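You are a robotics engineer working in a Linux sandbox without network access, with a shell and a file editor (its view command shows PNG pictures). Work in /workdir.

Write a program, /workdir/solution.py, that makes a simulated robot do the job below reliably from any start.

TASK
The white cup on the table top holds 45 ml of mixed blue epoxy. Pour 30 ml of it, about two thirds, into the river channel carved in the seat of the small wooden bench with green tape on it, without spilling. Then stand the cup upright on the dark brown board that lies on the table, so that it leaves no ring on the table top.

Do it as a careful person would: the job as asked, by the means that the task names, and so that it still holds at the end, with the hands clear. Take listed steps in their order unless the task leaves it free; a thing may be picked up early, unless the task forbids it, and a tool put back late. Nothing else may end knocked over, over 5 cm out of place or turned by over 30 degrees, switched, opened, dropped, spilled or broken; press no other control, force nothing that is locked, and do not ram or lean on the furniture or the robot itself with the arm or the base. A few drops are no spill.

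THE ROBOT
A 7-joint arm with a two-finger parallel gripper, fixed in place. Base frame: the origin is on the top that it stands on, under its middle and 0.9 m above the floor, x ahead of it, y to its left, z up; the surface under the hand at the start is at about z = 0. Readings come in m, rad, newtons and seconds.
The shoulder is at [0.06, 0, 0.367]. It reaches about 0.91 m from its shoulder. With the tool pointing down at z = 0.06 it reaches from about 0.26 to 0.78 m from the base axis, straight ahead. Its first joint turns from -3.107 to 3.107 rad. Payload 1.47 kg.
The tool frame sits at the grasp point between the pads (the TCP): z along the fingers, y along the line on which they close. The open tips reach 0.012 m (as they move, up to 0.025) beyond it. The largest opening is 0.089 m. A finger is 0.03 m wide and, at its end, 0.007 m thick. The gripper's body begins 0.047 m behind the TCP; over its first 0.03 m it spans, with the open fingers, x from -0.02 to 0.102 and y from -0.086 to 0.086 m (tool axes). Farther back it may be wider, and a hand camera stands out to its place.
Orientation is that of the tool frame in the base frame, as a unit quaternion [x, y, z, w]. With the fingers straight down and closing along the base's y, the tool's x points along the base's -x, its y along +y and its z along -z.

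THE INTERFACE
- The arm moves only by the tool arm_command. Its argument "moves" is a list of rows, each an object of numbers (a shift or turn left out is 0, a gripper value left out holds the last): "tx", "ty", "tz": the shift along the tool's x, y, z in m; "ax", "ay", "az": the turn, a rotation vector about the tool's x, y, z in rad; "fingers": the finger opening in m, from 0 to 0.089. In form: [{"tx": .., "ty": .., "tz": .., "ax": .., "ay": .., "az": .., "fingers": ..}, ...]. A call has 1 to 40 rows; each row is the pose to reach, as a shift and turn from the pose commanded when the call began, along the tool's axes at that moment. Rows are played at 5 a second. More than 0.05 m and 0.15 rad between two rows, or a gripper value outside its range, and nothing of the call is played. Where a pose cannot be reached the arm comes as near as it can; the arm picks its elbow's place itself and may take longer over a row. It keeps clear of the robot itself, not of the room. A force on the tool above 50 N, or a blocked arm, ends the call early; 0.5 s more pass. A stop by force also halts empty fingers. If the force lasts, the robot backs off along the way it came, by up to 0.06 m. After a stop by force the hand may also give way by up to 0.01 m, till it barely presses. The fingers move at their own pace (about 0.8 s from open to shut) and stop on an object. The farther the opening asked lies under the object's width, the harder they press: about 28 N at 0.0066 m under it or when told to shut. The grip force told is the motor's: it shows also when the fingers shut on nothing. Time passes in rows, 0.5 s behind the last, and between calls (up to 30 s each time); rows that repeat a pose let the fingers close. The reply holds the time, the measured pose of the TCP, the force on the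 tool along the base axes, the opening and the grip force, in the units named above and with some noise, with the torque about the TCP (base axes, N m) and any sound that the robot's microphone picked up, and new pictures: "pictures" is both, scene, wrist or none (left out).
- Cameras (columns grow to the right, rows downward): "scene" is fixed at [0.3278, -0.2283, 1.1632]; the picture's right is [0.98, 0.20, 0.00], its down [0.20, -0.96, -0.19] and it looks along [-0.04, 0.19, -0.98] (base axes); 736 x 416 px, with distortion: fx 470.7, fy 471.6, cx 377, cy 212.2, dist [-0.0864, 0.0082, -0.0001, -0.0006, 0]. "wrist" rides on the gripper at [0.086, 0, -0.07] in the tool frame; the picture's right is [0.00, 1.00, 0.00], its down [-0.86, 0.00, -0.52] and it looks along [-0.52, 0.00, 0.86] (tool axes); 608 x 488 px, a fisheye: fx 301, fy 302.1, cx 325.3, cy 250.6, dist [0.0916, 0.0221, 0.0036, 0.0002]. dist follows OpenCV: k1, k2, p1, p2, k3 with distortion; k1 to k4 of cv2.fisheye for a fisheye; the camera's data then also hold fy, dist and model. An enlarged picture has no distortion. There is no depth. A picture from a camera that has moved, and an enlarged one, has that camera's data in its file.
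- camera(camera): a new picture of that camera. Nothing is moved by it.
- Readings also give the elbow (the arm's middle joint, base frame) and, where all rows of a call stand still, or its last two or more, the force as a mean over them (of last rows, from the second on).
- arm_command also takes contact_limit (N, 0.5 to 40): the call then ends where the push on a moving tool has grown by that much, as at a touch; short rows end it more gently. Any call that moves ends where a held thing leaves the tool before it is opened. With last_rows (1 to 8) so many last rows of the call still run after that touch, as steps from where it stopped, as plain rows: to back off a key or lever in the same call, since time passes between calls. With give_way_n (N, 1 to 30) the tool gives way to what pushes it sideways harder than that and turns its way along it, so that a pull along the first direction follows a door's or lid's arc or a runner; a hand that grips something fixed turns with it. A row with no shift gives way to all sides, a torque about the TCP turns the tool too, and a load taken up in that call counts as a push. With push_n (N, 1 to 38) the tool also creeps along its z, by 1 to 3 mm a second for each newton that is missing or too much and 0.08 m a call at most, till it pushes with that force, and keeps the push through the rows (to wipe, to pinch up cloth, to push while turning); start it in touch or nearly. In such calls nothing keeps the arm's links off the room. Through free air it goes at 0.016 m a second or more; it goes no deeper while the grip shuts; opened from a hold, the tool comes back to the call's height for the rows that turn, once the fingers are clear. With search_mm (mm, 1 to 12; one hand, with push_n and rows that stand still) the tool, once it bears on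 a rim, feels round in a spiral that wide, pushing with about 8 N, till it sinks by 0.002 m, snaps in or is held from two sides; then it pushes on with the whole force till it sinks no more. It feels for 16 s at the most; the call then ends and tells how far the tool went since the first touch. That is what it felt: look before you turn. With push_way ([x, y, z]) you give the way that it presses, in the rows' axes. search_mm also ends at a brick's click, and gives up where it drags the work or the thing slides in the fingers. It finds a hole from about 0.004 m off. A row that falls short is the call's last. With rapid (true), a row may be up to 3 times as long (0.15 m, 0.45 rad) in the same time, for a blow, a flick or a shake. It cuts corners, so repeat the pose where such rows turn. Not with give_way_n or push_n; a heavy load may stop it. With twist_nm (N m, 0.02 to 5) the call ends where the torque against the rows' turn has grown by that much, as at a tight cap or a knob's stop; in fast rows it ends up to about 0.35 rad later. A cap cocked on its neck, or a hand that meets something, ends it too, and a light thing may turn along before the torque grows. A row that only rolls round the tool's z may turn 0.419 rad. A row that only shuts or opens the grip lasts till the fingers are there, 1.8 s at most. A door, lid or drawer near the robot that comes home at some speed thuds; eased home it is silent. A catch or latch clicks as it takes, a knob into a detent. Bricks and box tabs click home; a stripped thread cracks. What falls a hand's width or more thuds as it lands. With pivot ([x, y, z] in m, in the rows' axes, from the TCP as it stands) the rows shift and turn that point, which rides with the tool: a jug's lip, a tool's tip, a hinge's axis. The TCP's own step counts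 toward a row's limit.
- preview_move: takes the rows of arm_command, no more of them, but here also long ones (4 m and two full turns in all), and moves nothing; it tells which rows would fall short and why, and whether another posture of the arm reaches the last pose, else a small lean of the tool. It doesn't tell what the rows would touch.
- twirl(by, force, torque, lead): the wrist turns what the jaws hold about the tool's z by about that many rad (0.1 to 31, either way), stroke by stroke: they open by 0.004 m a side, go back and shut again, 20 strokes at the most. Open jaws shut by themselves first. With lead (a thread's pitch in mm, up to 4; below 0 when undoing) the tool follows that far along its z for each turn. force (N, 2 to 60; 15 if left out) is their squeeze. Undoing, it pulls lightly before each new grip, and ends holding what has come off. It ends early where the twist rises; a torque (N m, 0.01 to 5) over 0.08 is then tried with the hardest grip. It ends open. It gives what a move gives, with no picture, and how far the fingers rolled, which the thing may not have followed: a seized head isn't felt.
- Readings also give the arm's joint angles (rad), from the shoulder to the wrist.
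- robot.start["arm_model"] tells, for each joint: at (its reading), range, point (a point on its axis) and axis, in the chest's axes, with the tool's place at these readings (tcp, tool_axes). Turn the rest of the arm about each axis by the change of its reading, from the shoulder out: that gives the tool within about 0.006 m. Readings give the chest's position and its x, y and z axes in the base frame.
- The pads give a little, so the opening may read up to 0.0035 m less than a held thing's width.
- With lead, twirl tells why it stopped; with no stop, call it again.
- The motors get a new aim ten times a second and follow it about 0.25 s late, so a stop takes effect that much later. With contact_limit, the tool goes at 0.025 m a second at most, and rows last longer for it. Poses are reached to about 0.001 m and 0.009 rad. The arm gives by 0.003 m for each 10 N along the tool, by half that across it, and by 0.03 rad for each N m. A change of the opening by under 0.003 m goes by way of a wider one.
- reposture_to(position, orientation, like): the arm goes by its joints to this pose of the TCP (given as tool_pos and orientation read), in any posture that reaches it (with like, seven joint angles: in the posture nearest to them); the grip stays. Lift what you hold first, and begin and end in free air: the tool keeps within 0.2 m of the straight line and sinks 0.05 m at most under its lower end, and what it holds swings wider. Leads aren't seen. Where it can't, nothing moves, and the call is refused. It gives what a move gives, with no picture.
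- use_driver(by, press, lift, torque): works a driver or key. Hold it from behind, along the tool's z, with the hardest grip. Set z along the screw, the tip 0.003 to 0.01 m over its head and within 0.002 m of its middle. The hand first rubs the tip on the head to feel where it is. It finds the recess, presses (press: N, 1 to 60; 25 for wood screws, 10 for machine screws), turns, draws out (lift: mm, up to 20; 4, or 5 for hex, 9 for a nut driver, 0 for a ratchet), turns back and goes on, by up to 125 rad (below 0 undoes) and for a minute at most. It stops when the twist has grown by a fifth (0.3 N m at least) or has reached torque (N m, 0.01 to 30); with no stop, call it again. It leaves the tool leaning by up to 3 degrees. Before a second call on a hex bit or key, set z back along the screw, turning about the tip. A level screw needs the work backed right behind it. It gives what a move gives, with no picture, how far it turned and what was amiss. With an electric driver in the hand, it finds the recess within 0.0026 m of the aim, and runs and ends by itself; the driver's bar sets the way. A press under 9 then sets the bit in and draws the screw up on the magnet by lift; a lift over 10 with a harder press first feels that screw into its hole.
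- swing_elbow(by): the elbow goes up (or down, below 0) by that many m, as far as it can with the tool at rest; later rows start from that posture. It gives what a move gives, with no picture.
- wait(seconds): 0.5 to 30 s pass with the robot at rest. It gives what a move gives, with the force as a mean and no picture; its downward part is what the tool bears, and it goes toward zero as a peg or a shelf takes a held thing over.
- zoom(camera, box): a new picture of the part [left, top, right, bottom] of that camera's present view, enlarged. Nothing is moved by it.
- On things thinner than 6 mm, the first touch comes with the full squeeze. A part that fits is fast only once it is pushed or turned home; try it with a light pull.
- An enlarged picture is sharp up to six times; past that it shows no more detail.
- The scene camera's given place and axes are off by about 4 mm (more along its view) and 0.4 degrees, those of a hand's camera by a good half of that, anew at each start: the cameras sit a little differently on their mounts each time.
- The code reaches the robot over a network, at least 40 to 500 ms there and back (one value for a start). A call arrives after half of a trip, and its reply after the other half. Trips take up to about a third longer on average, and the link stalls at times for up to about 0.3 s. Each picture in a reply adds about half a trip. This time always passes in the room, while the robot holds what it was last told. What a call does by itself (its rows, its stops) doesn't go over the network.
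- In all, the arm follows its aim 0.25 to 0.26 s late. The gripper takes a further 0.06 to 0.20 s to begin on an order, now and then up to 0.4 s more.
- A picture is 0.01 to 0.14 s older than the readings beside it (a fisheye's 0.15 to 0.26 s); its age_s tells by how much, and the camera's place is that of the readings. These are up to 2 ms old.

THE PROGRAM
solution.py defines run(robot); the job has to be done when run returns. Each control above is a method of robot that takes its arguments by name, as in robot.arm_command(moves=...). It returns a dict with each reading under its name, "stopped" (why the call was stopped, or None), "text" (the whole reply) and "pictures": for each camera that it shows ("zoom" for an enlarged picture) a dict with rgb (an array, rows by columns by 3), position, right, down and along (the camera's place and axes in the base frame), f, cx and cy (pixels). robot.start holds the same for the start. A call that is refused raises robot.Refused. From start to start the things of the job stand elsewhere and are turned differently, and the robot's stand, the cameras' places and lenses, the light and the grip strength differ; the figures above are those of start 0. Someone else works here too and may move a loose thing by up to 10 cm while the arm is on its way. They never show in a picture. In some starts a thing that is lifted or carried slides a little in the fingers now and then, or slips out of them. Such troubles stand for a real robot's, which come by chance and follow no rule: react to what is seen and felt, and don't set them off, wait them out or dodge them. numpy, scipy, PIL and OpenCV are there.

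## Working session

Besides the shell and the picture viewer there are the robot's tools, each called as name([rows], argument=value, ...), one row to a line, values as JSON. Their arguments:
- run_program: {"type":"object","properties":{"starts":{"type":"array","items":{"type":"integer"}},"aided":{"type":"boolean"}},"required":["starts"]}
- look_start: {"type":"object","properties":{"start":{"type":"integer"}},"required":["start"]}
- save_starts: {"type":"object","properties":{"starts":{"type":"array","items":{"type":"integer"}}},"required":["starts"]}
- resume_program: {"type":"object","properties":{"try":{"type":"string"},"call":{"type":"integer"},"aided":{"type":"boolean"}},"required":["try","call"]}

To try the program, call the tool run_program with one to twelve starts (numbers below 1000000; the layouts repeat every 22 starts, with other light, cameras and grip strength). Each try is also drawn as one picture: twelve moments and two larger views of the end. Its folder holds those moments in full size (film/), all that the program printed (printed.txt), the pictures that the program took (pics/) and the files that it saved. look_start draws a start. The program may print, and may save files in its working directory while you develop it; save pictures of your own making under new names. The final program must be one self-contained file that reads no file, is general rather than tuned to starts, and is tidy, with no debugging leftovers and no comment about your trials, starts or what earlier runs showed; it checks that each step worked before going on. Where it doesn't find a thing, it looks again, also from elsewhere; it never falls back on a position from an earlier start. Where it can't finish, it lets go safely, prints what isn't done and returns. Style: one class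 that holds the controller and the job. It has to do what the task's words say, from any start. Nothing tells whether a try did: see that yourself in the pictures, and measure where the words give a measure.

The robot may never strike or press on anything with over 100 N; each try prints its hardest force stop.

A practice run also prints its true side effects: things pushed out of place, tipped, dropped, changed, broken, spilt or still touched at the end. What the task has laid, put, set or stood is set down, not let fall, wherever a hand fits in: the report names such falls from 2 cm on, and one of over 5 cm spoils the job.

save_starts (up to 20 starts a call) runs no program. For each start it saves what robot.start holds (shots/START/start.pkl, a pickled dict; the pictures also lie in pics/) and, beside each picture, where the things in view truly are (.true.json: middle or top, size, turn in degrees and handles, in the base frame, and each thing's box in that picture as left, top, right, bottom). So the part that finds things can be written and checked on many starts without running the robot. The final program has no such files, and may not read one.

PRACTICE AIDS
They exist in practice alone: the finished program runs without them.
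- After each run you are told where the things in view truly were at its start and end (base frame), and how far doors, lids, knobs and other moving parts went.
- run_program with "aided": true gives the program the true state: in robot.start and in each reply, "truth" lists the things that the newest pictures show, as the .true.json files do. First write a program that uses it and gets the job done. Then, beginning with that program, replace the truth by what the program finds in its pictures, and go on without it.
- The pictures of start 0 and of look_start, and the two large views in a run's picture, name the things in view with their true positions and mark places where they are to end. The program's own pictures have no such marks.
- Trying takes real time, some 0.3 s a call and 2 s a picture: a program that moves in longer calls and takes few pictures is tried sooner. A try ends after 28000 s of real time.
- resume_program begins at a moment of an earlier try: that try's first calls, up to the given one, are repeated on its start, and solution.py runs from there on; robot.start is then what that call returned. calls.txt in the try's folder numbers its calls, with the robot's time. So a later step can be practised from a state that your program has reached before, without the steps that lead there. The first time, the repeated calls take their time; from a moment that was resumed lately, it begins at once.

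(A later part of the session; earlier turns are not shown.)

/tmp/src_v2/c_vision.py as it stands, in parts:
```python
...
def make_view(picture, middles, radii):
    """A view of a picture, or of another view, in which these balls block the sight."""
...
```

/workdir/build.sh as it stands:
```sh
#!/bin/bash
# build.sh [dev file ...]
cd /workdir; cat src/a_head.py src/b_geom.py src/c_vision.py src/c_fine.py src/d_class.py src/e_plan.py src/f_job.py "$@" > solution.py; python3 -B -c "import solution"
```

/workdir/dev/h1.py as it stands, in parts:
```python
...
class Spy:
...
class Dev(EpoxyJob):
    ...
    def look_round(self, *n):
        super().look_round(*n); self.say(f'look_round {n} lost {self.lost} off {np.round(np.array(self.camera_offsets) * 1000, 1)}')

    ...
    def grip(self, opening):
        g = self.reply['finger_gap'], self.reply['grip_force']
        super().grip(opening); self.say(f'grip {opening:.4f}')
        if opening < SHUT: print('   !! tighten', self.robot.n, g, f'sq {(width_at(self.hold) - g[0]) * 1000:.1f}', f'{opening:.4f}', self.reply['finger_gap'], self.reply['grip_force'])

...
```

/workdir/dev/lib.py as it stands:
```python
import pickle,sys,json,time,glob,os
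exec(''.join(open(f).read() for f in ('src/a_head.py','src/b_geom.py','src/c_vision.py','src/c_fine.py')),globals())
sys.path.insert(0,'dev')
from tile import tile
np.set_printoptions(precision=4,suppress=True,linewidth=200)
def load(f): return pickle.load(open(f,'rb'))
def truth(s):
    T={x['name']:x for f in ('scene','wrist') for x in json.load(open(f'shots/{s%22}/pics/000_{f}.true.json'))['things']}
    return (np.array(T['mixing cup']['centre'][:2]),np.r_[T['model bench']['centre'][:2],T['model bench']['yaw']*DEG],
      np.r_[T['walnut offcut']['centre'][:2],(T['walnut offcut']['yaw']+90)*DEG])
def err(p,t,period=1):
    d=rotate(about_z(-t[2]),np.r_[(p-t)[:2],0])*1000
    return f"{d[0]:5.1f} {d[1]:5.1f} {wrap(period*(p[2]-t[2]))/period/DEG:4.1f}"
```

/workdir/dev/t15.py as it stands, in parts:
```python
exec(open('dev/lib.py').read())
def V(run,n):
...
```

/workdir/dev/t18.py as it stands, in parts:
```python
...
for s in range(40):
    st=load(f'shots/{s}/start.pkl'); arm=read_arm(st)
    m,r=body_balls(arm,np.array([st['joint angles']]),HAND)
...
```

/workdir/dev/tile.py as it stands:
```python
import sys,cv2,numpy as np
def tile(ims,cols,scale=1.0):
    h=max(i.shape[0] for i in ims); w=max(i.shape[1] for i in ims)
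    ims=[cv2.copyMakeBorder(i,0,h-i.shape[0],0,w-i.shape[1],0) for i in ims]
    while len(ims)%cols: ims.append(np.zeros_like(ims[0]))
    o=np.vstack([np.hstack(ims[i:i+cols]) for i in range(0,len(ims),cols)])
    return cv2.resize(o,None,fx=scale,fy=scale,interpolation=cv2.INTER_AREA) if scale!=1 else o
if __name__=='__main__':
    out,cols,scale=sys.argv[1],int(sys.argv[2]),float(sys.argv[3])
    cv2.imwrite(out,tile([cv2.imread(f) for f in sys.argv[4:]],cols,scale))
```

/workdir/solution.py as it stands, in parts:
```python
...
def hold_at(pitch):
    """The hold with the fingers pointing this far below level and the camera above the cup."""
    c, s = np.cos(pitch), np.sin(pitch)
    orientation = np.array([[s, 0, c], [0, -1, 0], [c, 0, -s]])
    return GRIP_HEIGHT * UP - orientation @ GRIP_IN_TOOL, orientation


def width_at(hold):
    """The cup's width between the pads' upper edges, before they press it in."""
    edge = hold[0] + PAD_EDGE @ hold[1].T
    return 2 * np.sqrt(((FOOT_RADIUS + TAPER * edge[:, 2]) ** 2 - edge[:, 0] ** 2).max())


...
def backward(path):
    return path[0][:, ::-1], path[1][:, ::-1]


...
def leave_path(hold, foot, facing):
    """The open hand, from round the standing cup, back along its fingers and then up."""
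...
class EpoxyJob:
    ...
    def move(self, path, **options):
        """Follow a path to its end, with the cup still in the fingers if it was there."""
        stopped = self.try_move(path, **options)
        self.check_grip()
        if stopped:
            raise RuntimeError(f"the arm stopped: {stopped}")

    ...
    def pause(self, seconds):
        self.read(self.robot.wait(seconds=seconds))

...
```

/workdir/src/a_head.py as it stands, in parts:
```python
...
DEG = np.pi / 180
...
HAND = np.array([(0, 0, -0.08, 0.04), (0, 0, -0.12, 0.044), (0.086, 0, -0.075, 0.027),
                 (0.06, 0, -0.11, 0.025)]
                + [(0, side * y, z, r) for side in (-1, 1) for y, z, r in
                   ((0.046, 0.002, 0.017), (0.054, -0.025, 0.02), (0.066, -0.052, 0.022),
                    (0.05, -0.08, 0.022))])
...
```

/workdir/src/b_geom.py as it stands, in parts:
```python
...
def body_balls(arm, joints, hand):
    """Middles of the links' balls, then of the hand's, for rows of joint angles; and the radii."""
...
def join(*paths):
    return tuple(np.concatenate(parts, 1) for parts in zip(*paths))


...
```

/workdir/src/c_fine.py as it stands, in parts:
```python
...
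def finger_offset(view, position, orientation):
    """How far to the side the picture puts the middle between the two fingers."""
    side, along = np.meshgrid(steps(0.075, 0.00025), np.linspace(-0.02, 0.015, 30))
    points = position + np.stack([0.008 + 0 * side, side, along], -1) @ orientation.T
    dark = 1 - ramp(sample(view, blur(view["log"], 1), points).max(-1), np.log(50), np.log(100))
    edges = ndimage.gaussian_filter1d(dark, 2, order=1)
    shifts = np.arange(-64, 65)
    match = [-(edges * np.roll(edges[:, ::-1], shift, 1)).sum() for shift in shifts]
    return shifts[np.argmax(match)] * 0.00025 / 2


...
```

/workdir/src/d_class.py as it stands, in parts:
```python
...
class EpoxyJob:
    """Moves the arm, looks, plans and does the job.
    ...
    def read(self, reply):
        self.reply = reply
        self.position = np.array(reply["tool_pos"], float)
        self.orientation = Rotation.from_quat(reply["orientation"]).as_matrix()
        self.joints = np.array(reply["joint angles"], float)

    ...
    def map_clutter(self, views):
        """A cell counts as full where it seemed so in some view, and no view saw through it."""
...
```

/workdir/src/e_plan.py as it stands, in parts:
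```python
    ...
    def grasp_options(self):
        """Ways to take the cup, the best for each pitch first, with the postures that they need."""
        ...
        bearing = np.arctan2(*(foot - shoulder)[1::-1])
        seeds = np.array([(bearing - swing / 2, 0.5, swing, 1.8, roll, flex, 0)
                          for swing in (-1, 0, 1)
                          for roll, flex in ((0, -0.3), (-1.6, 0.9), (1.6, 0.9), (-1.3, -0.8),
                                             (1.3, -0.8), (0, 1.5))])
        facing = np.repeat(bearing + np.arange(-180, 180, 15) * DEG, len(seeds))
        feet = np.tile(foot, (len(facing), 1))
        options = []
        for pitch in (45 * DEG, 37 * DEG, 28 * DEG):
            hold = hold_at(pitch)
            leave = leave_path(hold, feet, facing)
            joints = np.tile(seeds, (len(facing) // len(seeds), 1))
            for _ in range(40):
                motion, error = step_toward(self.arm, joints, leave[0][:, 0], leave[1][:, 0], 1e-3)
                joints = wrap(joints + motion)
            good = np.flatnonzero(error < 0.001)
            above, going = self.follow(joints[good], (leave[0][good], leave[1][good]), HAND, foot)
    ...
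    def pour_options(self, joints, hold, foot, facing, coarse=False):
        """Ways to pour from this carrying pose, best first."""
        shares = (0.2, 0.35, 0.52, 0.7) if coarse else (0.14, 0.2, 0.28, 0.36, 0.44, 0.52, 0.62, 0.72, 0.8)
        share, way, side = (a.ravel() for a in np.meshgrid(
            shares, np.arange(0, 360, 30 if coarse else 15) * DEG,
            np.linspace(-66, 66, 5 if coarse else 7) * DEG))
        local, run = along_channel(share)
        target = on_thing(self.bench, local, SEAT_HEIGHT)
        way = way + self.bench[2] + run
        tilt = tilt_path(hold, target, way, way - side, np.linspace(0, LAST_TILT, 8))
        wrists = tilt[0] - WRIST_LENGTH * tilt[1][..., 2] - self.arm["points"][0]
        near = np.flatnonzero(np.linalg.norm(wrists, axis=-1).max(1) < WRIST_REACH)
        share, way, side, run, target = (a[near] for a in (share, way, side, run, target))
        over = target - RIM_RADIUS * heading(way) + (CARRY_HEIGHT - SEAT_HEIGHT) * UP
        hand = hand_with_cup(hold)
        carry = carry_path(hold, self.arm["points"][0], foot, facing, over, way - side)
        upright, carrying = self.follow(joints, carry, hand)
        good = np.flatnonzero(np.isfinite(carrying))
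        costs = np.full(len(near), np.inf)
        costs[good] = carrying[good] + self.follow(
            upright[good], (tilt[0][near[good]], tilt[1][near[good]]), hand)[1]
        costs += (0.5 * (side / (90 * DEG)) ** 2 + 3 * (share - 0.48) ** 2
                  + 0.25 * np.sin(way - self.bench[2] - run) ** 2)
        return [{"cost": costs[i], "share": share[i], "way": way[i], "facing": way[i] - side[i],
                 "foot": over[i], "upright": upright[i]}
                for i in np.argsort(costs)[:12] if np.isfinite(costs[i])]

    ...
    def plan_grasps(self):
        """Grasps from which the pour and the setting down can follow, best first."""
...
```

```bash
cd /workdir && for s in 0 14 12; do echo == $s; cut -c1-200 runs/020_start$s/say.txt | sed 's/ bench .*//; s/lost set() off [^|]*//' | sed -n '6,30p'; done
```

```text
== 0
[ 13   40.5] grip 0.0720 | gap 0.0742 f 8.9 | cup [ 0.1 -2.4 -0. ]
[ 15   40.5] gauge 46.32 full 0.00 hold [-16.6   0.5  66. ] up [ 0.704 -0.001 -0.711] sq 5.4 | gap 0.0742 f 8.9 | held [ 0.8 -1.6  0. ] tilt 0.0/0
[ 19   46.2] gauge 47.46 full 0.00 hold [-18.8   0.5  64.7] up [ 0.719  0.018 -0.695] sq 5.1 | gap 0.0734 f 6.7 | held [ 1.2 -2.  -1.2] tilt 1.4/2
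[ 21   46.2] look_round ('bench',) | gap 0.0734 f 6.7 | held [ 1.2 -2.  -1.2] tilt 1.4/2
[ 23   58.2] grip 0.0689 | gap 0.0688 f 0.1 | held [ 9.7  8.7 54.6] tilt 0.1/7
[ 23   58.2] recovered | gap 0.0688 f 0.1 | cup [ 245.1  362.6 -203. ]
[ 24   60.2] grip 0.0890 | gap 0.0891 f 0.0 | cup [ 245.1  362.6 -203. ]
[ 28   64.3] look_round ('cup', 'bench', 'board') | gap 0.0891 f 0.1 | cup [-1.6  0.3 -3. ]
[ 29   81.1] above total 1.35 cost 0.42 pitch 45 facing 99 dq [-0.  0.  0. -0. -0.  0.  0.] | gap 0.0891 f 0.0 | cup [-1.6  0.3 -3. ]
[ 31   81.1] look_round ('cup', 'bench', 'board') | gap 0.0891 f 0.0 | cup [-1.8  1.8 -3. ]
[ 34   87.7] centre_cup | gap 0.0891 f 0.0 | cup [ 2.7 -0.  -3. ]
[ 37   93.0] gauge 49.35 full 0.00 hold [-20.2  -9.9  65.5] up [ 0.707 -0.004 -0.708] sq -10.8 | gap 0.0891 f 0.0 | held [-6.5 -4.  -3. ] tilt 0.0/7
[ 39   98.0] grip 0.0720 | gap 0.0731 f 4.8 | cup [-2.5 -5.  -3. ]
[ 41   98.0] gauge 48.36 full 0.00 hold [-18.8  -1.2  65.9] up [ 0.708  0.006 -0.706] sq 5.8 | gap 0.0731 f 4.8 | held [-4.3 -2.2 -3. ] tilt 0.0/7
[ 45  102.5] gauge 48.62 full 0.00 hold [-18.7  -1.3  66.4] up [ 0.706  0.005 -0.708] sq 6.0 | gap 0.0731 f 4.6 | held [-4.5 -2.  -2.4] tilt 0.1/7
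[ 47  102.5] look_round ('bench',) | gap 0.0731 f 4.6 | held [-4.5 -2.  -2.4] tilt 0.1/7
[ 50  110.3] look_round ('bench',) | gap 0.0731 f 4.9 | held [-4.8 -1.4 -2.7] tilt 0.1/7
[ 50  110.3] over cost 0.76 share 0.52 side 0 dq [ 0. -0. -0.  0. -0.  0. -0.] | gap 0.0731 f 4.9 | held [-4.8 -1.4 -2.7] tilt 0.1/7
[ 53  117.5] gauge 48.52 full 0.00 hold [-19.   -1.3  66.2] up [ 0.707  0.004 -0.707] sq 5.8 | gap 0.0731 f 4.7 | held [-4.6 -1.9 -2.5] tilt 0.1/7
[ 53  117.5] VOLUME 45.0 | gap 0.0731 f 4.7 | held [-4.6 -1.9 -2.5] tilt 0.1/7
[ 55  122.0] still True [-0.2  0.1] | gap 0.0731 f 4.2 | held [-4.2 -3.2 -0.5] tilt 44.7/44
[ 55  122.0] aim | gap 0.0731 f 4.2 | held [-4.2 -3.2 -0.5] tilt 44.7/44
[ 58  126.5] still True [0.1 0. ] | gap 0.0727 f 4.5 | held [-4.4 -4.7  2. ] tilt 64.0/58
[ 60  132.8] grip 0.0689 | gap 0.0686 f 0.0 | held [ -3.8 -27.9  29.5] tilt 67.8/83
[ 60  132.8] recovered | gap 0.0686 f 0.0 | cup [49.5 12.  13. ]
== 14
[ 13   40.6] grip 0.0720 | gap 0.0742 f 7.5 | cup [-0.1  2.5 -0. ]
[ 15   40.6] gauge 45.43 full 0.00 hold [-14.8   0.4  66. ] up [ 0.71   0.005 -0.704] sq 6.0 | gap 0.0742 f 7.5 | held [ 0.3  2.4 -0. ] tilt 0.0/0
[ 19   46.1] gauge 46.66 full 0.00 hold [-15.6   0.7  66.6] up [ 0.714  0.002 -0.701] sq 6.2 | gap 0.0739 f 6.6 | held [-0.2  2.  -0.4] tilt 0.3/0
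[ 21   46.1] look_round ('bench',) | gap 0.0739 f 6.6 | held [-0.2  2.  -0.4] tilt 0.3/0
[ 23   58.5] grip 0.0689 | gap 0.0687 f 0.1 | held [  7.3 -11.1  54.4] tilt 0.3/0
[ 23   58.5] recovered | gap 0.0687 f 0.1 | cup [ 128.9  366.5 -200. ]
[ 24   60.5] grip 0.0890 | gap 0.0887 f 0.1 | cup [ 128.9  366.5 -200. ]
[ 28   64.6] look_round ('cup', 'bench', 'board') | gap 0.0887 f 0.1 | cup [-1.1 -0.1  0. ]
[ 29   82.9] above total 1.31 cost 0.42 pitch 45 facing -111 dq [ 0.01  0.01 -0.01 -0.   -0.02  0.01  0.02] | gap 0.0887 f 0.1 | cup [-1.1 -0.1  0. ]
[ 31   82.9] look_round ('cup', 'bench', 'board') | gap 0.0887 f 0.1 | cup [-0.7  1.   0. ]
[ 34   89.0] centre_cup | gap 0.0887 f 0.1 | cup [0.5 2.3 0. ]
[ 37   94.2] gauge 45.78 full 0.00 hold [-14.8   0.3  65.9] up [ 0.707  0.001 -0.707] sq -8.5 | gap 0.0887 f 0.1 | held [ 0.7  2.7 -0. ] tilt 0.0/0
[ 39   98.1] grip 0.0720 | gap 0.0731 f 4.3 | cup [ 0.7  2.7 -0. ]
[ 41   98.1] gauge 46.21 full 0.00 hold [-15.6  -0.2  65.7] up [ 0.709 -0.001 -0.706] sq 6.7 | gap 0.0731 f 4.3 | held [ 0.3  2.7 -0. ] tilt 0.0/0
[ 45  102.8] gauge 46.19 full 0.00 hold [-15.7   0.   65.6] up [ 0.707 -0.001 -0.707] sq 6.7 | gap 0.0731 f 3.6 | held [0.4 2.3 0.5] tilt 0.0/0
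[ 47  102.8] look_round ('bench',) | gap 0.0731 f 3.6 | held [0.4 2.3 0.5] tilt 0.0/0
[ 50  113.1] look_round ('bench',) | gap 0.0731 f 3.8 | held [ 0.7  2.  -0. ] tilt 0.0/0
[ 50  113.1] over cost 0.74 share 0.52 side 0 dq [-0.  0.  0. -0. -0.  0.  0.] | gap 0.0731 f 3.8 | held [ 0.7  2.  -0. ] tilt 0.0/0
[ 53  121.4] gauge 46.08 full 0.00 hold [-15.8   0.2  65.6] up [ 0.708  0.    -0.707] sq 6.6 | gap 0.0731 f 3.8 | held [ 0.5  2.1 -0.1] tilt 0.1/0
[ 53  121.4] VOLUME 45.0 | gap 0.0731 f 3.8 | held [ 0.5  2.1 -0.1] tilt 0.1/0
[ 55  125.5] still True [0.1 0.4] | gap 0.0731 f 3.7 | held [0.7 1.8 1.2] tilt 45.0/45
[ 55  125.5] aim | gap 0.0731 f 3.7 | held [0.7 1.8 1.2] tilt 45.0/45
[ 57  130.4] grip 0.0689 | gap 0.0692 f 0.2 | held [ 7.5 41.4 31.7] tilt 63.8/82
[ 57  130.4] recovered | gap 0.0692 f 0.2 | cup [-6.3 32.7 13. ]
[ 58  132.3] grip 0.0890 | gap 0.0886 f 0.0 | cup [-6.3 32.7 13. ]
== 12
[ 13   42.0] grip 0.0720 | gap 0.0744 f 7.4 | cup [1.8 1.  0. ]
[ 15   42.0] gauge 46.04 full 0.00 hold [-16.9  -0.3  66.2] up [ 0.711  0.006 -0.703] sq 5.2 | gap 0.0744 f 7.4 | held [1.3 0.2 0. ] tilt 0.0/0
[ 19   48.7] gauge 49.97 full 0.00 hold [-15.7  -0.2  66. ] up [ 0.773  0.014 -0.634] sq 5.7 | gap 0.0742 f 6.8 | held [ 2.1 -0.2  0.6] tilt 5.1/6
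[ 21   48.7] look_round ('bench',) | gap 0.0742 f 6.8 | held [ 2.1 -0.2  0.6] tilt 5.1/6
[ 24   58.3] look_round ('bench',) | gap 0.0732 f 4.9 | held [ 0.9  4.1 -0.7] tilt 0.2/3
[ 24   58.3] over cost 0.91 share 0.44 side -44 dq [ 0.02 -0.01 -0.04  0.01  0.03 -0.02  0.  ] | gap 0.0732 f 4.9 | held [ 0.9  4.1 -0.7] tilt 0.2/3
[ 27   65.8] gauge 50.01 full 0.00 hold [-18.1  -1.1  64.2] up [ 0.805  0.004 -0.593] sq 5.6 | gap 0.0732 f 4.9 | held [1.3 2.5 0.4] tilt 2.8/3
[ 31   71.9] gauge 47.87 full 0.00 hold [-17.6  -0.8  64.5] up [ 0.804  0.007 -0.595] sq 5.8 | gap 0.0732 f 5.1 | held [ 1.4  2.5 -0.8] tilt 0.2/1
[ 31   71.9] VOLUME 45.0 | gap 0.0732 f 5.1 | held [ 1.4  2.5 -0.8] tilt 0.2/1
[ 33   76.5] still True [-0.1  0.2] | gap 0.0732 f 5.1 | held [0.8 1.9 1.4] tilt 45.0/46
[ 33   76.5] aim | gap 0.0732 f 5.1 | held [0.8 1.9 1.4] tilt 45.0/46
[ 36   81.1] still True [ 0.3 -0.4] | gap 0.0732 f 4.9 | held [0.  1.8 1.7] tilt 63.9/65
[ 39   94.2] grip 0.0689 | gap 0.0692 f 0.1 | held [-4.7 16.9 23.3] tilt 75.1/81
[ 39   94.2] recovered | gap 0.0692 f 0.1 | cup [-316.2  129.  -188. ]
[ 40   96.4] grip 0.0890 | gap 0.0885 f 0.1 | cup [-316.2  129.  -188. ]
[ 44  100.8] look_round ('cup', 'bench', 'board') lost {'cup'} off [-0.5 -0.5 -0.9 -1.4] | gap 0.0885 f 0.1 | cup [-321.2  132.  -188. ]
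[ 47  115.5] look_round ('cup',) lost {'cup'} off [-0.5 -0.5 -0.9 -1.4 -1.4] | gap 0.0885 f 0.0 | cup [-336.2  134.  -188. ]
[ 50  122.8] look_round ('cup',) | gap 0.0885 f 0.1 | cup [-25.5 -69.3  12. ]
[ 51  132.8] above total 1.73 cost 0.49 pitch 37 facing -66 dq [ 0. -0. -0. -0. -0.  0.  0.] | gap 0.0885 f 0.0 | cup [-25.5 -69.3  12. ]
[ 53  132.8] look_round ('cup', 'bench', 'board') | gap 0.0885 f 0.0 | cup [-25.5 -69.3  12. ]
[ 55  141.9] recovered | gap 0.0885 f 0.0 | cup [-25.5 -69.3  12. ]
[ 56  145.0] grip 0.0890 | gap 0.0885 f 0.0 | cup [-25.5 -69.3  12. ]
[ 60  149.5] look_round ('cup', 'bench', 'board') | gap 0.0885 f 0.2 | cup [-27.9 -59.7  12. ]
[ 61  164.8] above total 1.70 cost 0.47 pitch 37 facing -66 dq [ 0.03 -0.03 -0.07 -0.    0.05 -0.04 -0.  ] | gap 0.0885 f 0.0 | cup [-27.9 -59.7  12. ]
[ 63  164.8] look_round ('cup', 'bench', 'board') | gap 0.0885 f 0.0 | cup [-27.9 -59.7  12. ]
```

```bash
cd /workdir && for s in 10 6; do echo == $s; cut -c1-200 runs/020_start$s/say.txt | sed 's/ bench .*//; s/lost set() off [^|]*//' | sed -n '6,42p'; done
```

```text
== 10
[ 13   40.4] grip 0.0720 | gap 0.0746 f 6.5 | cup [-0.1  2.4  0. ]
[ 15   40.4] gauge 47.56 full 0.00 hold [-13.8   0.3  61.1] up [ 0.883  0.004 -0.469] sq 4.3 | gap 0.0746 f 6.5 | held [-0.3  1.7  0. ] tilt 0.0/0
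[ 19   48.0] gauge 47.66 full 0.00 hold [-13.6  -0.2  61.2] up [ 0.885  0.002 -0.466] sq 4.5 | gap 0.0745 f 5.5 | held [0.8 2.6 0.1] tilt 0.4/0
[ 21   48.0] look_round ('bench',) | gap 0.0745 f 5.5 | held [ 0.8  1.6 -0.9] tilt 0.4/0
[ 24   64.2] look_round ('bench',) | gap 0.0736 f 4.2 | held [ 4.2  1.  -2.5] tilt 0.3/4
[ 24   64.2] over cost 0.77 share 0.52 side 0 dq [ 0.01  0.01 -0.01  0.    0.01  0.   -0.01] | gap 0.0736 f 4.2 | held [ 4.2  1.  -2.5] tilt 0.3/4
[ 27   71.0] gauge 51.85 full 0.00 hold [-16.7   1.2  57.5] up [ 0.919 -0.005 -0.395] sq 3.9 | gap 0.0736 f 3.8 | held [ 2.1  1.7 -0.2] tilt 4.4/4
[ 28   74.6] grip 0.0689 | gap 0.0716 f 7.4 | held [ 3.   1.7 -0.3] tilt 4.4/4
[ 30   74.6] gauge 51.49 full 0.00 hold [-17.1   1.2  58.5] up [ 0.916 -0.002 -0.401] sq 6.2 | gap 0.0716 f 7.4 | held [ 2.6  1.4 -1.2] tilt 4.0/4
[ 34   80.7] gauge 48.26 full 0.00 hold [-16.9   1.1  58.2] up [ 0.917  0.001 -0.4  ] sq 6.1 | gap 0.0716 f 7.6 | held [ 2.2  1.5 -0.7] tilt 0.3/0
[ 34   80.7] VOLUME 45.0 | gap 0.0716 f 7.6 | held [ 2.2  1.5 -0.7] tilt 0.3/0
[ 36   86.0] still True [-0.2  0.4] | gap 0.0716 f 7.3 | held [2.4 1.9 1.4] tilt 44.8/45
[ 36   86.0] aim | gap 0.0716 f 7.3 | held [2.4 1.9 1.4] tilt 44.8/45
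[ 39   91.3] still True [ 0.5 -0.2] | gap 0.0716 f 6.7 | held [2.  1.4 2. ] tilt 64.5/65
[ 41  104.1] tilt 76.6 | gap 0.0702 f 5.1 | held [5.7 3.1 6.1] tilt 76.4/77
[ 43  106.9] still False [8.8 0.4] | gap 0.0702 f 4.5 | held [5.7 3.1 6.1] tilt 76.4/77
[ 49  119.9] gauge 23.03 full 48.26 hold [-21.1   0.9  53.7] up [ 0.921  0.    -0.39 ] sq 5.5 | gap 0.0702 f 4.5 | held [ 2.4  1.3 -1.6] tilt 0.6/1
[ 49  119.9] VOLUME 21.5 | gap 0.0702 f 4.5 | held [ 2.4  1.3 -1.6] tilt 0.6/1
[ 51  125.3] still True [ 0.7 -0.2] | gap 0.0702 f 5.1 | held [3.5 2.1 1.3] tilt 44.9/45
[ 51  125.3] aim | gap 0.0702 f 5.1 | held [3.5 2.1 1.3] tilt 44.9/45
[ 54  131.2] still False [ 2.5 -0.2] | gap 0.0702 f 4.3 | held [1.7 1.2 2.2] tilt 71.8/72
[ 57  140.5] recovered | gap 0.07 f 3.8 | held [ 3.7  2.3 -3.6] tilt 0.4/2
[ 59  140.5] gauge 20.23 full 48.26 hold [-23.6   0.8  48.3] up [ 0.944  0.002 -0.329] sq 4.0 | gap 0.07 f 3.8 | held [1.5 1.4 0.4] tilt 4.0/2
[ 60  144.4] grip 0.0658 | gap 0.068 f 7.8 | held [2.5 1.4 1.3] tilt 4.2/2
[ 62  144.4] gauge 20.96 full 48.26 hold [-23.7   0.9  48.4] up [ 0.944  0.003 -0.33 ] sq 6.0 | gap 0.068 f 7.8 | held [2.4 1.4 1.2] tilt 4.1/2
[ 64  144.4] look_round ('bench',) | gap 0.068 f 7.8 | held [2.4 1.4 1.2] tilt 4.1/2
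[ 67  156.8] look_round ('bench',) | gap 0.068 f 7.7 | held [2.2 2.  0.6] tilt 0.3/2
[ 67  156.8] over cost 0.74 share 0.52 side 0 dq [ 0.  0. -0.  0. -0.  0. -0.] | gap 0.068 f 7.7 | held [2.2 2.  0.6] tilt 0.3/2
[ 70  165.0] gauge 23.02 full 48.26 hold [-24.3   0.9  49. ] up [ 0.941 -0.    -0.339] sq 6.0 | gap 0.068 f 7.3 | held [1.5 1.9 0.2] tilt 0.8/2
[ 70  165.0] VOLUME 21.5 | gap 0.068 f 7.3 | held [1.5 1.9 0.2] tilt 0.8/2
[ 72  170.4] still False [-4.4 -0.3] | gap 0.068 f 7.3 | held [0.1 0.7 0.9] tilt 45.0/44
[ 76  177.6] gauge 18.87 full 48.26 hold [-24.    0.7  48.9] up [ 0.942  0.001 -0.337] sq 6.0 | gap 0.068 f 7.6 | held [1.7 0.8 0.5] tilt 0.2/1
[ 76  177.6] VOLUME 17.6 | gap 0.068 f 7.6 | held [1.7 0.8 0.5] tilt 0.2/1
[ 78  182.9] still False [1.7 0.7] | gap 0.068 f 7.6 | held [1.4 0.7 2. ] tilt 44.8/44
[ 82  189.9] gauge 20.69 full 48.26 hold [-23.8   0.6  48.3] up [ 0.943  0.    -0.332] sq 5.9 | gap 0.068 f 7.7 | held [2.3 1.4 1. ] tilt 0.5/1
[ 82  189.9] VOLUME 19.3 | gap 0.068 f 7.7 | held [2.3 1.4 1. ] tilt 0.5/1
[ 84  195.1] still True [-1.5 -0.6] | gap 0.068 f 7.7 | held [0.9 0.5 2.2] tilt 44.9/43
== 6
[ 13   35.1] grip 0.0720 | gap 0.075 f 9.3 | cup [-0.2  1.1  0. ]
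[ 15   35.1] gauge 44.30 full 0.00 hold [-14.8  -0.6  66. ] up [ 0.799  0.    -0.602] sq 5.1 | gap 0.075 f 9.3 | held [-1.   0.6  0. ] tilt 0.0/0
[ 19   42.0] gauge 45.21 full 0.00 hold [-15.3  -0.3  66.1] up [ 0.797  0.002 -0.603] sq 5.8 | gap 0.0743 f 7.5 | held [-1.3  1.1 -0.3] tilt 0.2/0
[ 21   42.0] look_round ('bench',) | gap 0.0743 f 7.5 | held [-1.3  1.1 -0.3] tilt 0.2/0
[ 24   52.3] look_round ('bench',) | gap 0.0732 f 4.4 | held [-0.4 -0.5 -3. ] tilt 0.3/4
[ 24   52.3] over cost 0.88 share 0.36 side 0 dq [ 0.   -0.   -0.01  0.    0.01  0.   -0.01] | gap 0.0732 f 4.4 | held [-0.4 -0.5 -3. ] tilt 0.3/4
[ 27   58.6] gauge 48.90 full 0.00 hold [-17.6  -0.5  62.3] up [ 0.832 -0.026 -0.554] sq 5.2 | gap 0.0732 f 4.2 | held [-0.6  0.6 -0.4] tilt 3.7/4
[ 31   63.8] gauge 46.15 full 0.00 hold [-17.5  -0.7  62.6] up [ 0.832 -0.024 -0.554] sq 5.3 | gap 0.0732 f 4.9 | held [-1.   1.1 -1. ] tilt 0.3/1
[ 31   63.8] VOLUME 45.0 | gap 0.0732 f 4.9 | held [-1.   1.1 -1. ] tilt 0.3/1
[ 33   68.1] still True [ 0.2 -0. ] | gap 0.0732 f 4.2 | held [-0.4  0.2 -1.6] tilt 44.9/46
[ 33   68.1] aim | gap 0.0732 f 4.2 | held [-0.4  0.2 -1.6] tilt 44.9/46
[ 36   72.6] still True [ 0.1 -0.3] | gap 0.0732 f 4.7 | held [-1.1 -0.7 -0.8] tilt 64.0/65
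[ 38   84.6] tilt 76.6 | gap 0.0732 f 4.7 | held [-0.2 -0.2 -1.1] tilt 76.4/77
[ 40   87.3] still True [ 0.9 -0.1] | gap 0.0732 f 4.6 | held [-0.3 -0.2 -1.2] tilt 76.4/77
[ 41   90.7] tilt 78.6 | gap 0.0732 f 4.3 | held [-0.6 -0.5 -0.6] tilt 79.0/79
[ 48  110.9] gauge 13.40 full 46.15 hold [-17.5  -0.5  62.4] up [ 0.835 -0.025 -0.55 ] sq 5.3 | gap 0.0732 f 4.1 | held [-0.8  0.3 -0.9] tilt 0.3/1
[ 48  110.9] VOLUME 13.1 | gap 0.0732 f 4.1 | held [-0.8  0.3 -0.9] tilt 0.3/1
[ 50  110.9] look_round ('board',) | gap 0.0732 f 4.1 | held [-0.8  0.3 -0.9] tilt 0.3/1
[ 52  120.0] grip 0.0689 | gap 0.0686 f 0.1 | held [ 32.1  61.6 256.5] tilt 0.4/0
[ 52  120.0] recovered | gap 0.0686 f 0.1 | cup [-230.2 -223.9    0. ]
[ 53  122.1] grip 0.0890 | gap 0.0888 f 0.0 | cup [-230.2 -223.9    0. ]
[ 57  126.4] look_round ('cup', 'bench', 'board') | gap 0.0888 f 0.0 | cup [1.8 5.1 0. ]
[ 58  140.6] above total 1.50 cost 0.23 pitch 37 facing 81 dq [-0.   -0.01 -0.    0.01  0.01 -0.01 -0.01] | gap 0.0888 f 0.1 | cup [1.8 5.1 0. ]
[ 60  140.6] look_round ('cup', 'bench', 'board') | gap 0.0888 f 0.1 | cup [1.1 6.7 0. ]
[ 63  151.5] centre_cup | gap 0.0888 f 0.1 | cup [-0.3 -1.6  0. ]
[ 66  157.2] gauge 5.45 full 46.15 hold [-17.   -1.6  60.7] up [ 0.796 -0.007 -0.605] sq -10.9 | gap 0.0888 f 0.0 | held [0. 2. 0.] tilt 0.0/0
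[ 68  162.4] grip 0.0720 | gap 0.075 f 8.1 | cup [0. 1. 0.]
[ 70  162.4] gauge 4.84 full 46.15 hold [-15.9  -0.7  64.8] up [ 0.799  0.004 -0.601] sq 4.5 | gap 0.075 f 8.1 | held [-0.5  2.2  0. ] tilt 0.0/0
[ 74  168.7] look_round ('board',) | gap 0.0748 f 7.3 | held [-0.8  2.2  0.8] tilt 0.1/0
[ 77  174.8] look_round ('board',) | gap 0.0748 f 6.4 | held [-0.1  1.7 -0.3] tilt 0.2/0
[ 80  180.2] gauge 6.71 full 46.15 hold [-15.7  -0.3  65. ] up [ 0.801  0.005 -0.599] sq 4.8 | gap 0.0748 f 6.7 | held [ 0.   1.4 -0.4] tilt 0.4/0
[ 81  180.2] check_board scene | gap 0.0748 f 6.7 | held [ 0.   1.4 -0.4] tilt 0.4/0
[ 84  183.5] gauge 6.81 full 46.15 hold [-15.9  -1.   65.6] up [ 0.802  0.004 -0.597] sq 4.9 | gap 0.0748 f 7.0 | held [-0.1  1.8 -0.8] tilt 0.3/0
[ 84  183.5] check_board wrist | gap 0.0748 f 7.0 | held [-0.1  1.8 -0.8] tilt 0.3/0
[ 84  183.5] set_down [0.8353 0.2515 0.019 ] | gap 0.0748 f 7.0 | held [-0.1  1.8 -0.8] tilt 0.3/0
[ 87  191.4] grip 0.0890 | gap 0.0887 f 0.1 | cup [0.  2.2 0. ]
[ 88  194.3] down | gap 0.0887 f 0.1 | cup [0.  2.2 0. ]
```

```bash
cd /workdir && cat dev/tp.py; grep -h "over cost" runs/0{16,18,19,20}*/say.txt | awk '{for(i=1;i<=NF;i++) if($i=="side") print $(i+1)}' | sort -n | uniq -c
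```

```text
import sys,pickle,cv2; sys.path.insert(0,'dev')
from tile import tile
out,cols,scale,d=sys.argv[1],int(sys.argv[2]),float(sys.argv[3]),sys.argv[4]
ims=[]
for n in sys.argv[5:]:
    n,_,c=n.partition(':'); r=pickle.load(open(f'{d}/{n}.pkl','rb'))['pictures']
    ims.append(r[c or list(r)[-1]]['rgb'][:,:,::-1].copy())
cv2.imwrite(out,tile(ims,cols,scale))
      4 -44
      2 -22
     20 0
      4 22
      2 44
      1 66grep: runs/016*/say.txt: No such file or directory
```

View /workdir/runs/020_start12/film.png

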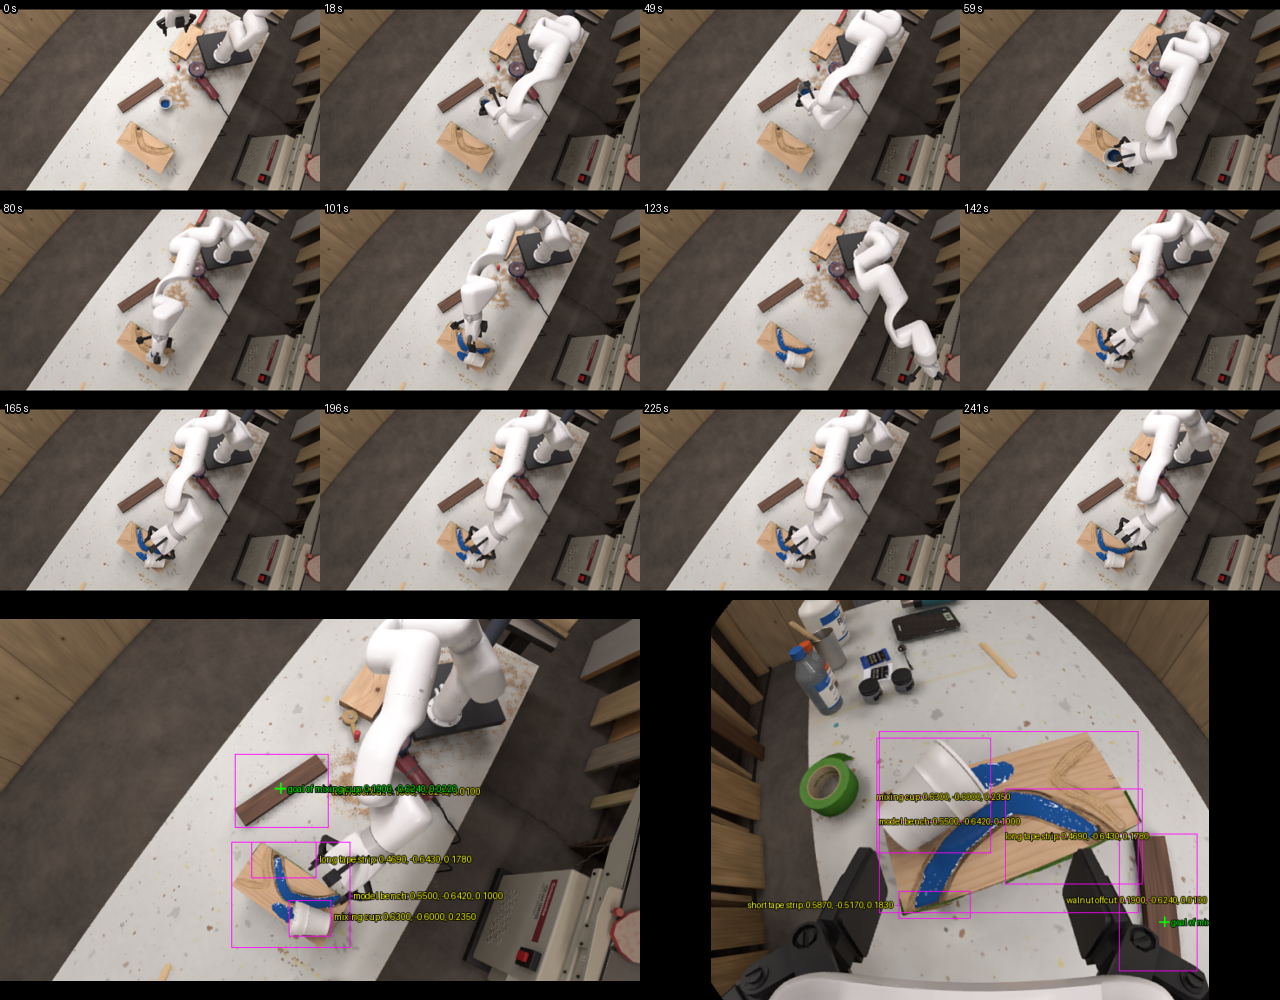

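```bash
cd /workdir && cat > dev/t24.py <<'EOF'
import sys,re
src=''.join(open(f'src/{f}.py').read() for f in ('a_head','b_geom','c_vision','c_fine','d_class','e_plan','f_job'))
sides=sys.argv[1]
src=src.replace('np.linspace(-66, 66, 5 if coarse else 7) * DEG',f'np.array({sides}) * DEG').replace('0.5 * (side / (90 * DEG)) ** 2','0 * side')
exec(open('dev/lib.py').read()); exec(src)
class R: pass
for s in range(22):
    r=R(); r.start=load(f'shots/{s}/start.pkl')
    j=EpoxyJob(r); c,j.bench,j.board=truth(s); j.cup=np.r_[c,0]
    m,rad=body_balls(j.arm,j.joints[None],HAND)
    j.map_clutter([make_view(r.start['pictures'][k],m[0],rad) for k in ('scene','wrist')])
    t=time.time(); P=j.plan_grasps()
    if not P: print(s,'NONE'); continue
    p=P[0]; q=p['pour']
    print(s,f"total {p['total']:.2f} grasp {p['cost']:.2f} pour {q['cost']:.2f} place {p['place']['cost']:.2f} pitch {p['pitch']/DEG:.0f} side {(q['way']-q['facing'])/DEG:.0f} share {q['share']} t {time.time()-t:.1f}",flush=True)
EOF
(python3 dev/t24.py "(-90,90)" > out/s90.txt &  python3 dev/t24.py "(-70,70)" > out/s70.txt; wait); paste out/s90.txt out/s70.txt
```

```text
0 total 2.89 grasp 1.66 pour 0.84 place 0.39 pitch 28 side 90 share 0.52 t 10.3	0 total 2.86 grasp 1.66 pour 0.81 place 0.40 pitch 28 side 70 share 0.52 t 8.9
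1 total 1.39 grasp 0.26 pour 0.95 place 0.18 pitch 45 side 90 share 0.52 t 5.0	1 total 1.34 grasp 0.26 pour 0.81 place 0.26 pitch 45 side 70 share 0.52 t 4.7
2 total 1.15 grasp 0.22 pour 0.82 place 0.10 pitch 45 side 90 share 0.52 t 4.1	2 total 1.15 grasp 0.22 pour 0.83 place 0.10 pitch 45 side 70 share 0.52 t 4.3
3 total 1.33 grasp 0.20 pour 1.05 place 0.09 pitch 45 side 90 share 0.52 t 4.5	3 total 1.32 grasp 0.20 pour 1.03 place 0.09 pitch 45 side 70 share 0.52 t 4.5
4 total 1.88 grasp 0.21 pour 1.13 place 0.53 pitch 45 side -90 share 0.35 t 3.7	4 total 1.81 grasp 0.21 pour 1.05 place 0.55 pitch 45 side -70 share 0.35 t 3.6
5 total 1.25 grasp 0.24 pour 0.90 place 0.11 pitch 45 side 90 share 0.35 t 3.9	5 total 1.19 grasp 0.23 pour 0.86 place 0.10 pitch 45 side 70 share 0.35 t 4.4
6 total 1.68 grasp 0.22 pour 1.05 place 0.41 pitch 45 side -90 share 0.52 t 4.3	6 total 1.69 grasp 0.22 pour 1.05 place 0.42 pitch 45 side -70 share 0.52 t 4.2
7 total 1.22 grasp 0.25 pour 0.82 place 0.15 pitch 45 side 90 share 0.52 t 5.0	7 total 1.22 grasp 0.25 pour 0.81 place 0.16 pitch 45 side 70 share 0.52 t 6.3
8 total 1.44 grasp 0.23 pour 0.97 place 0.24 pitch 45 side -90 share 0.7 t 5.5	8 total 1.47 grasp 0.23 pour 0.98 place 0.26 pitch 45 side -70 share 0.7 t 4.6
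9 total 1.51 grasp 0.47 pour 0.94 place 0.10 pitch 45 side 90 share 0.52 t 5.2	9 total 1.46 grasp 0.47 pour 0.89 place 0.10 pitch 45 side -70 share 0.35 t 4.9
10 total 1.47 grasp 0.35 pour 0.86 place 0.26 pitch 28 side 90 share 0.52 t 5.3	10 total 1.42 grasp 0.35 pour 0.82 place 0.26 pitch 28 side 70 share 0.52 t 5.7
11 total 1.50 grasp 0.27 pour 0.95 place 0.28 pitch 45 side 90 share 0.52 t 6.0	11 total 1.45 grasp 0.27 pour 0.90 place 0.29 pitch 45 side 70 share 0.52 t 4.8
12 total 1.33 grasp 0.25 pour 0.93 place 0.15 pitch 45 side -90 share 0.52 t 5.1	12 total 1.29 grasp 0.25 pour 0.88 place 0.16 pitch 45 side -70 share 0.52 t 5.7
13 total 1.26 grasp 0.26 pour 0.86 place 0.14 pitch 45 side -90 share 0.52 t 5.0	13 total 1.25 grasp 0.26 pour 0.84 place 0.15 pitch 45 side -70 share 0.52 t 6.2
14 total 1.53 grasp 0.26 pour 0.91 place 0.35 pitch 37 side 90 share 0.52 t 5.5	14 total 1.47 grasp 0.21 pour 1.08 place 0.18 pitch 45 side -70 share 0.52 t 6.3
15 total 1.26 grasp 0.25 pour 0.91 place 0.11 pitch 45 side 90 share 0.52 t 4.7	15 total 1.35 grasp 0.31 pour 0.85 place 0.19 pitch 37 side 70 share 0.52 t 4.7
16 total 1.49 grasp 0.23 pour 0.94 place 0.31 pitch 45 side -90 share 0.52 t 6.4	16 total 1.50 grasp 0.23 pour 0.87 place 0.39 pitch 45 side -70 share 0.52 t 5.4
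17 total 1.67 grasp 0.33 pour 1.04 place 0.29 pitch 45 side -90 share 0.35 t 7.2	17 total 1.49 grasp 0.33 pour 0.88 place 0.28 pitch 45 side -70 share 0.52 t 6.5
18 total 2.33 grasp 0.23 pour 1.09 place 1.01 pitch 45 side -90 share 0.35 t 4.3	18 total 2.23 grasp 0.23 pour 0.99 place 1.01 pitch 45 side 70 share 0.35 t 4.4
19 total 1.33 grasp 0.28 pour 0.87 place 0.17 pitch 37 side -90 share 0.52 t 6.9	19 total 1.29 grasp 0.22 pour 0.82 place 0.25 pitch 45 side -70 share 0.52 t 6.6
20 total 1.60 grasp 0.37 pour 1.00 place 0.23 pitch 37 side -90 share 0.35 t 4.4	20 total 1.56 grasp 0.34 pour 1.09 place 0.13 pitch 45 side 70 share 0.2 t 5.0
21 total 1.51 grasp 0.24 pour 1.06 place 0.21 pitch 45 side 90 share 0.52 t 6.0	21 total 1.52 grasp 0.24 pour 1.04 place 0.25 pitch 45 side 70 share 0.52 t 7.2
```

```bash
cd /workdir && cat > dev/x8.py <<'EOF'


class Crush(Dev):
    def run(self):
        global GRIP_HEIGHT
        T = self.robot.truth
        c = np.array(T['mixing cup']['centre'])
        k = int(round(c[0] * 1000))
        GRIP_HEIGHT, pitch = {536: (0.071, 45), 284: (0.060, 28), 672: (0.050, 18), 596: (0.040, 12), 603: (0.071, 28), 625: (0.055, 22)}[k]
        self.look_round('cup', 'bench', 'board')
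        self.cup = np.r_[c[:2], 0]
        src = __import__('inspect')
        self.pitches = (pitch * DEG,)
        for o in self.grasp_options():
            hold = hold_at(o['pitch']); facing = np.array([o['facing']])
            path = backward(leave_path(hold, self.cup[None], facing))
            try:
                self.read(self.robot.reposture_to(position=path[0][0, 0].tolist(), like=o['above'].tolist(), orientation=Rotation.from_matrix(path[1][0, 0]).as_quat().tolist()))
                break
            except self.robot.Refused:
                pass
        else:
            print('no way'); return
        self.move((path[0][0, :-2], path[1][0, :-2]))
        self.move((path[0][0, -3:], path[1][0, -3:]), stride=0.005, contact_limit=4)
        self.move((path[0][0, -1], path[1][0, -1]))
        w = width_at(hold)
        print('height', GRIP_HEIGHT, 'pitch', pitch, 'width', round(w, 4))
        self.robot.loud = False
        def row(o):
            EpoxyJob.grip(self, o); self.pause(2)
            r = self.reply
            print(f"ask {o * 1000:.1f} gap {r['finger_gap'] * 1000:.1f} sq {(w - r['finger_gap']) * 1000:.1f} F {r['grip_force']} fz {r['mean force'][2]}")
        for d in (0.0045, 0.0076, 0.0107, 0.0138, 0.0169, 0.020, 0.0231):
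            row(w - d)


def run(robot):
    Crush(Spy(robot)).run()
EOF
sed -i 's/for pitch in (45 \* DEG, 37 \* DEG, 28 \* DEG):/for pitch in getattr(self, "pitches", (45 * DEG, 37 * DEG, 28 * DEG)):/' src/e_plan.py && ./build.sh dev/h1.py dev/x8.py; sed -i 's/for pitch in getattr(self, "pitches", (45 \* DEG, 37 \* DEG, 28 \* DEG)):/for pitch in (45 * DEG, 37 * DEG, 28 * DEG):/' src/e_plan.py; grep -n "for pitch in" src/e_plan.py solution.py
```

```text
src/e_plan.py:81:        for pitch in (45 * DEG, 37 * DEG, 28 * DEG):
solution.py:1099:        for pitch in getattr(self, "pitches", (45 * DEG, 37 * DEG, 28 * DEG)):
```

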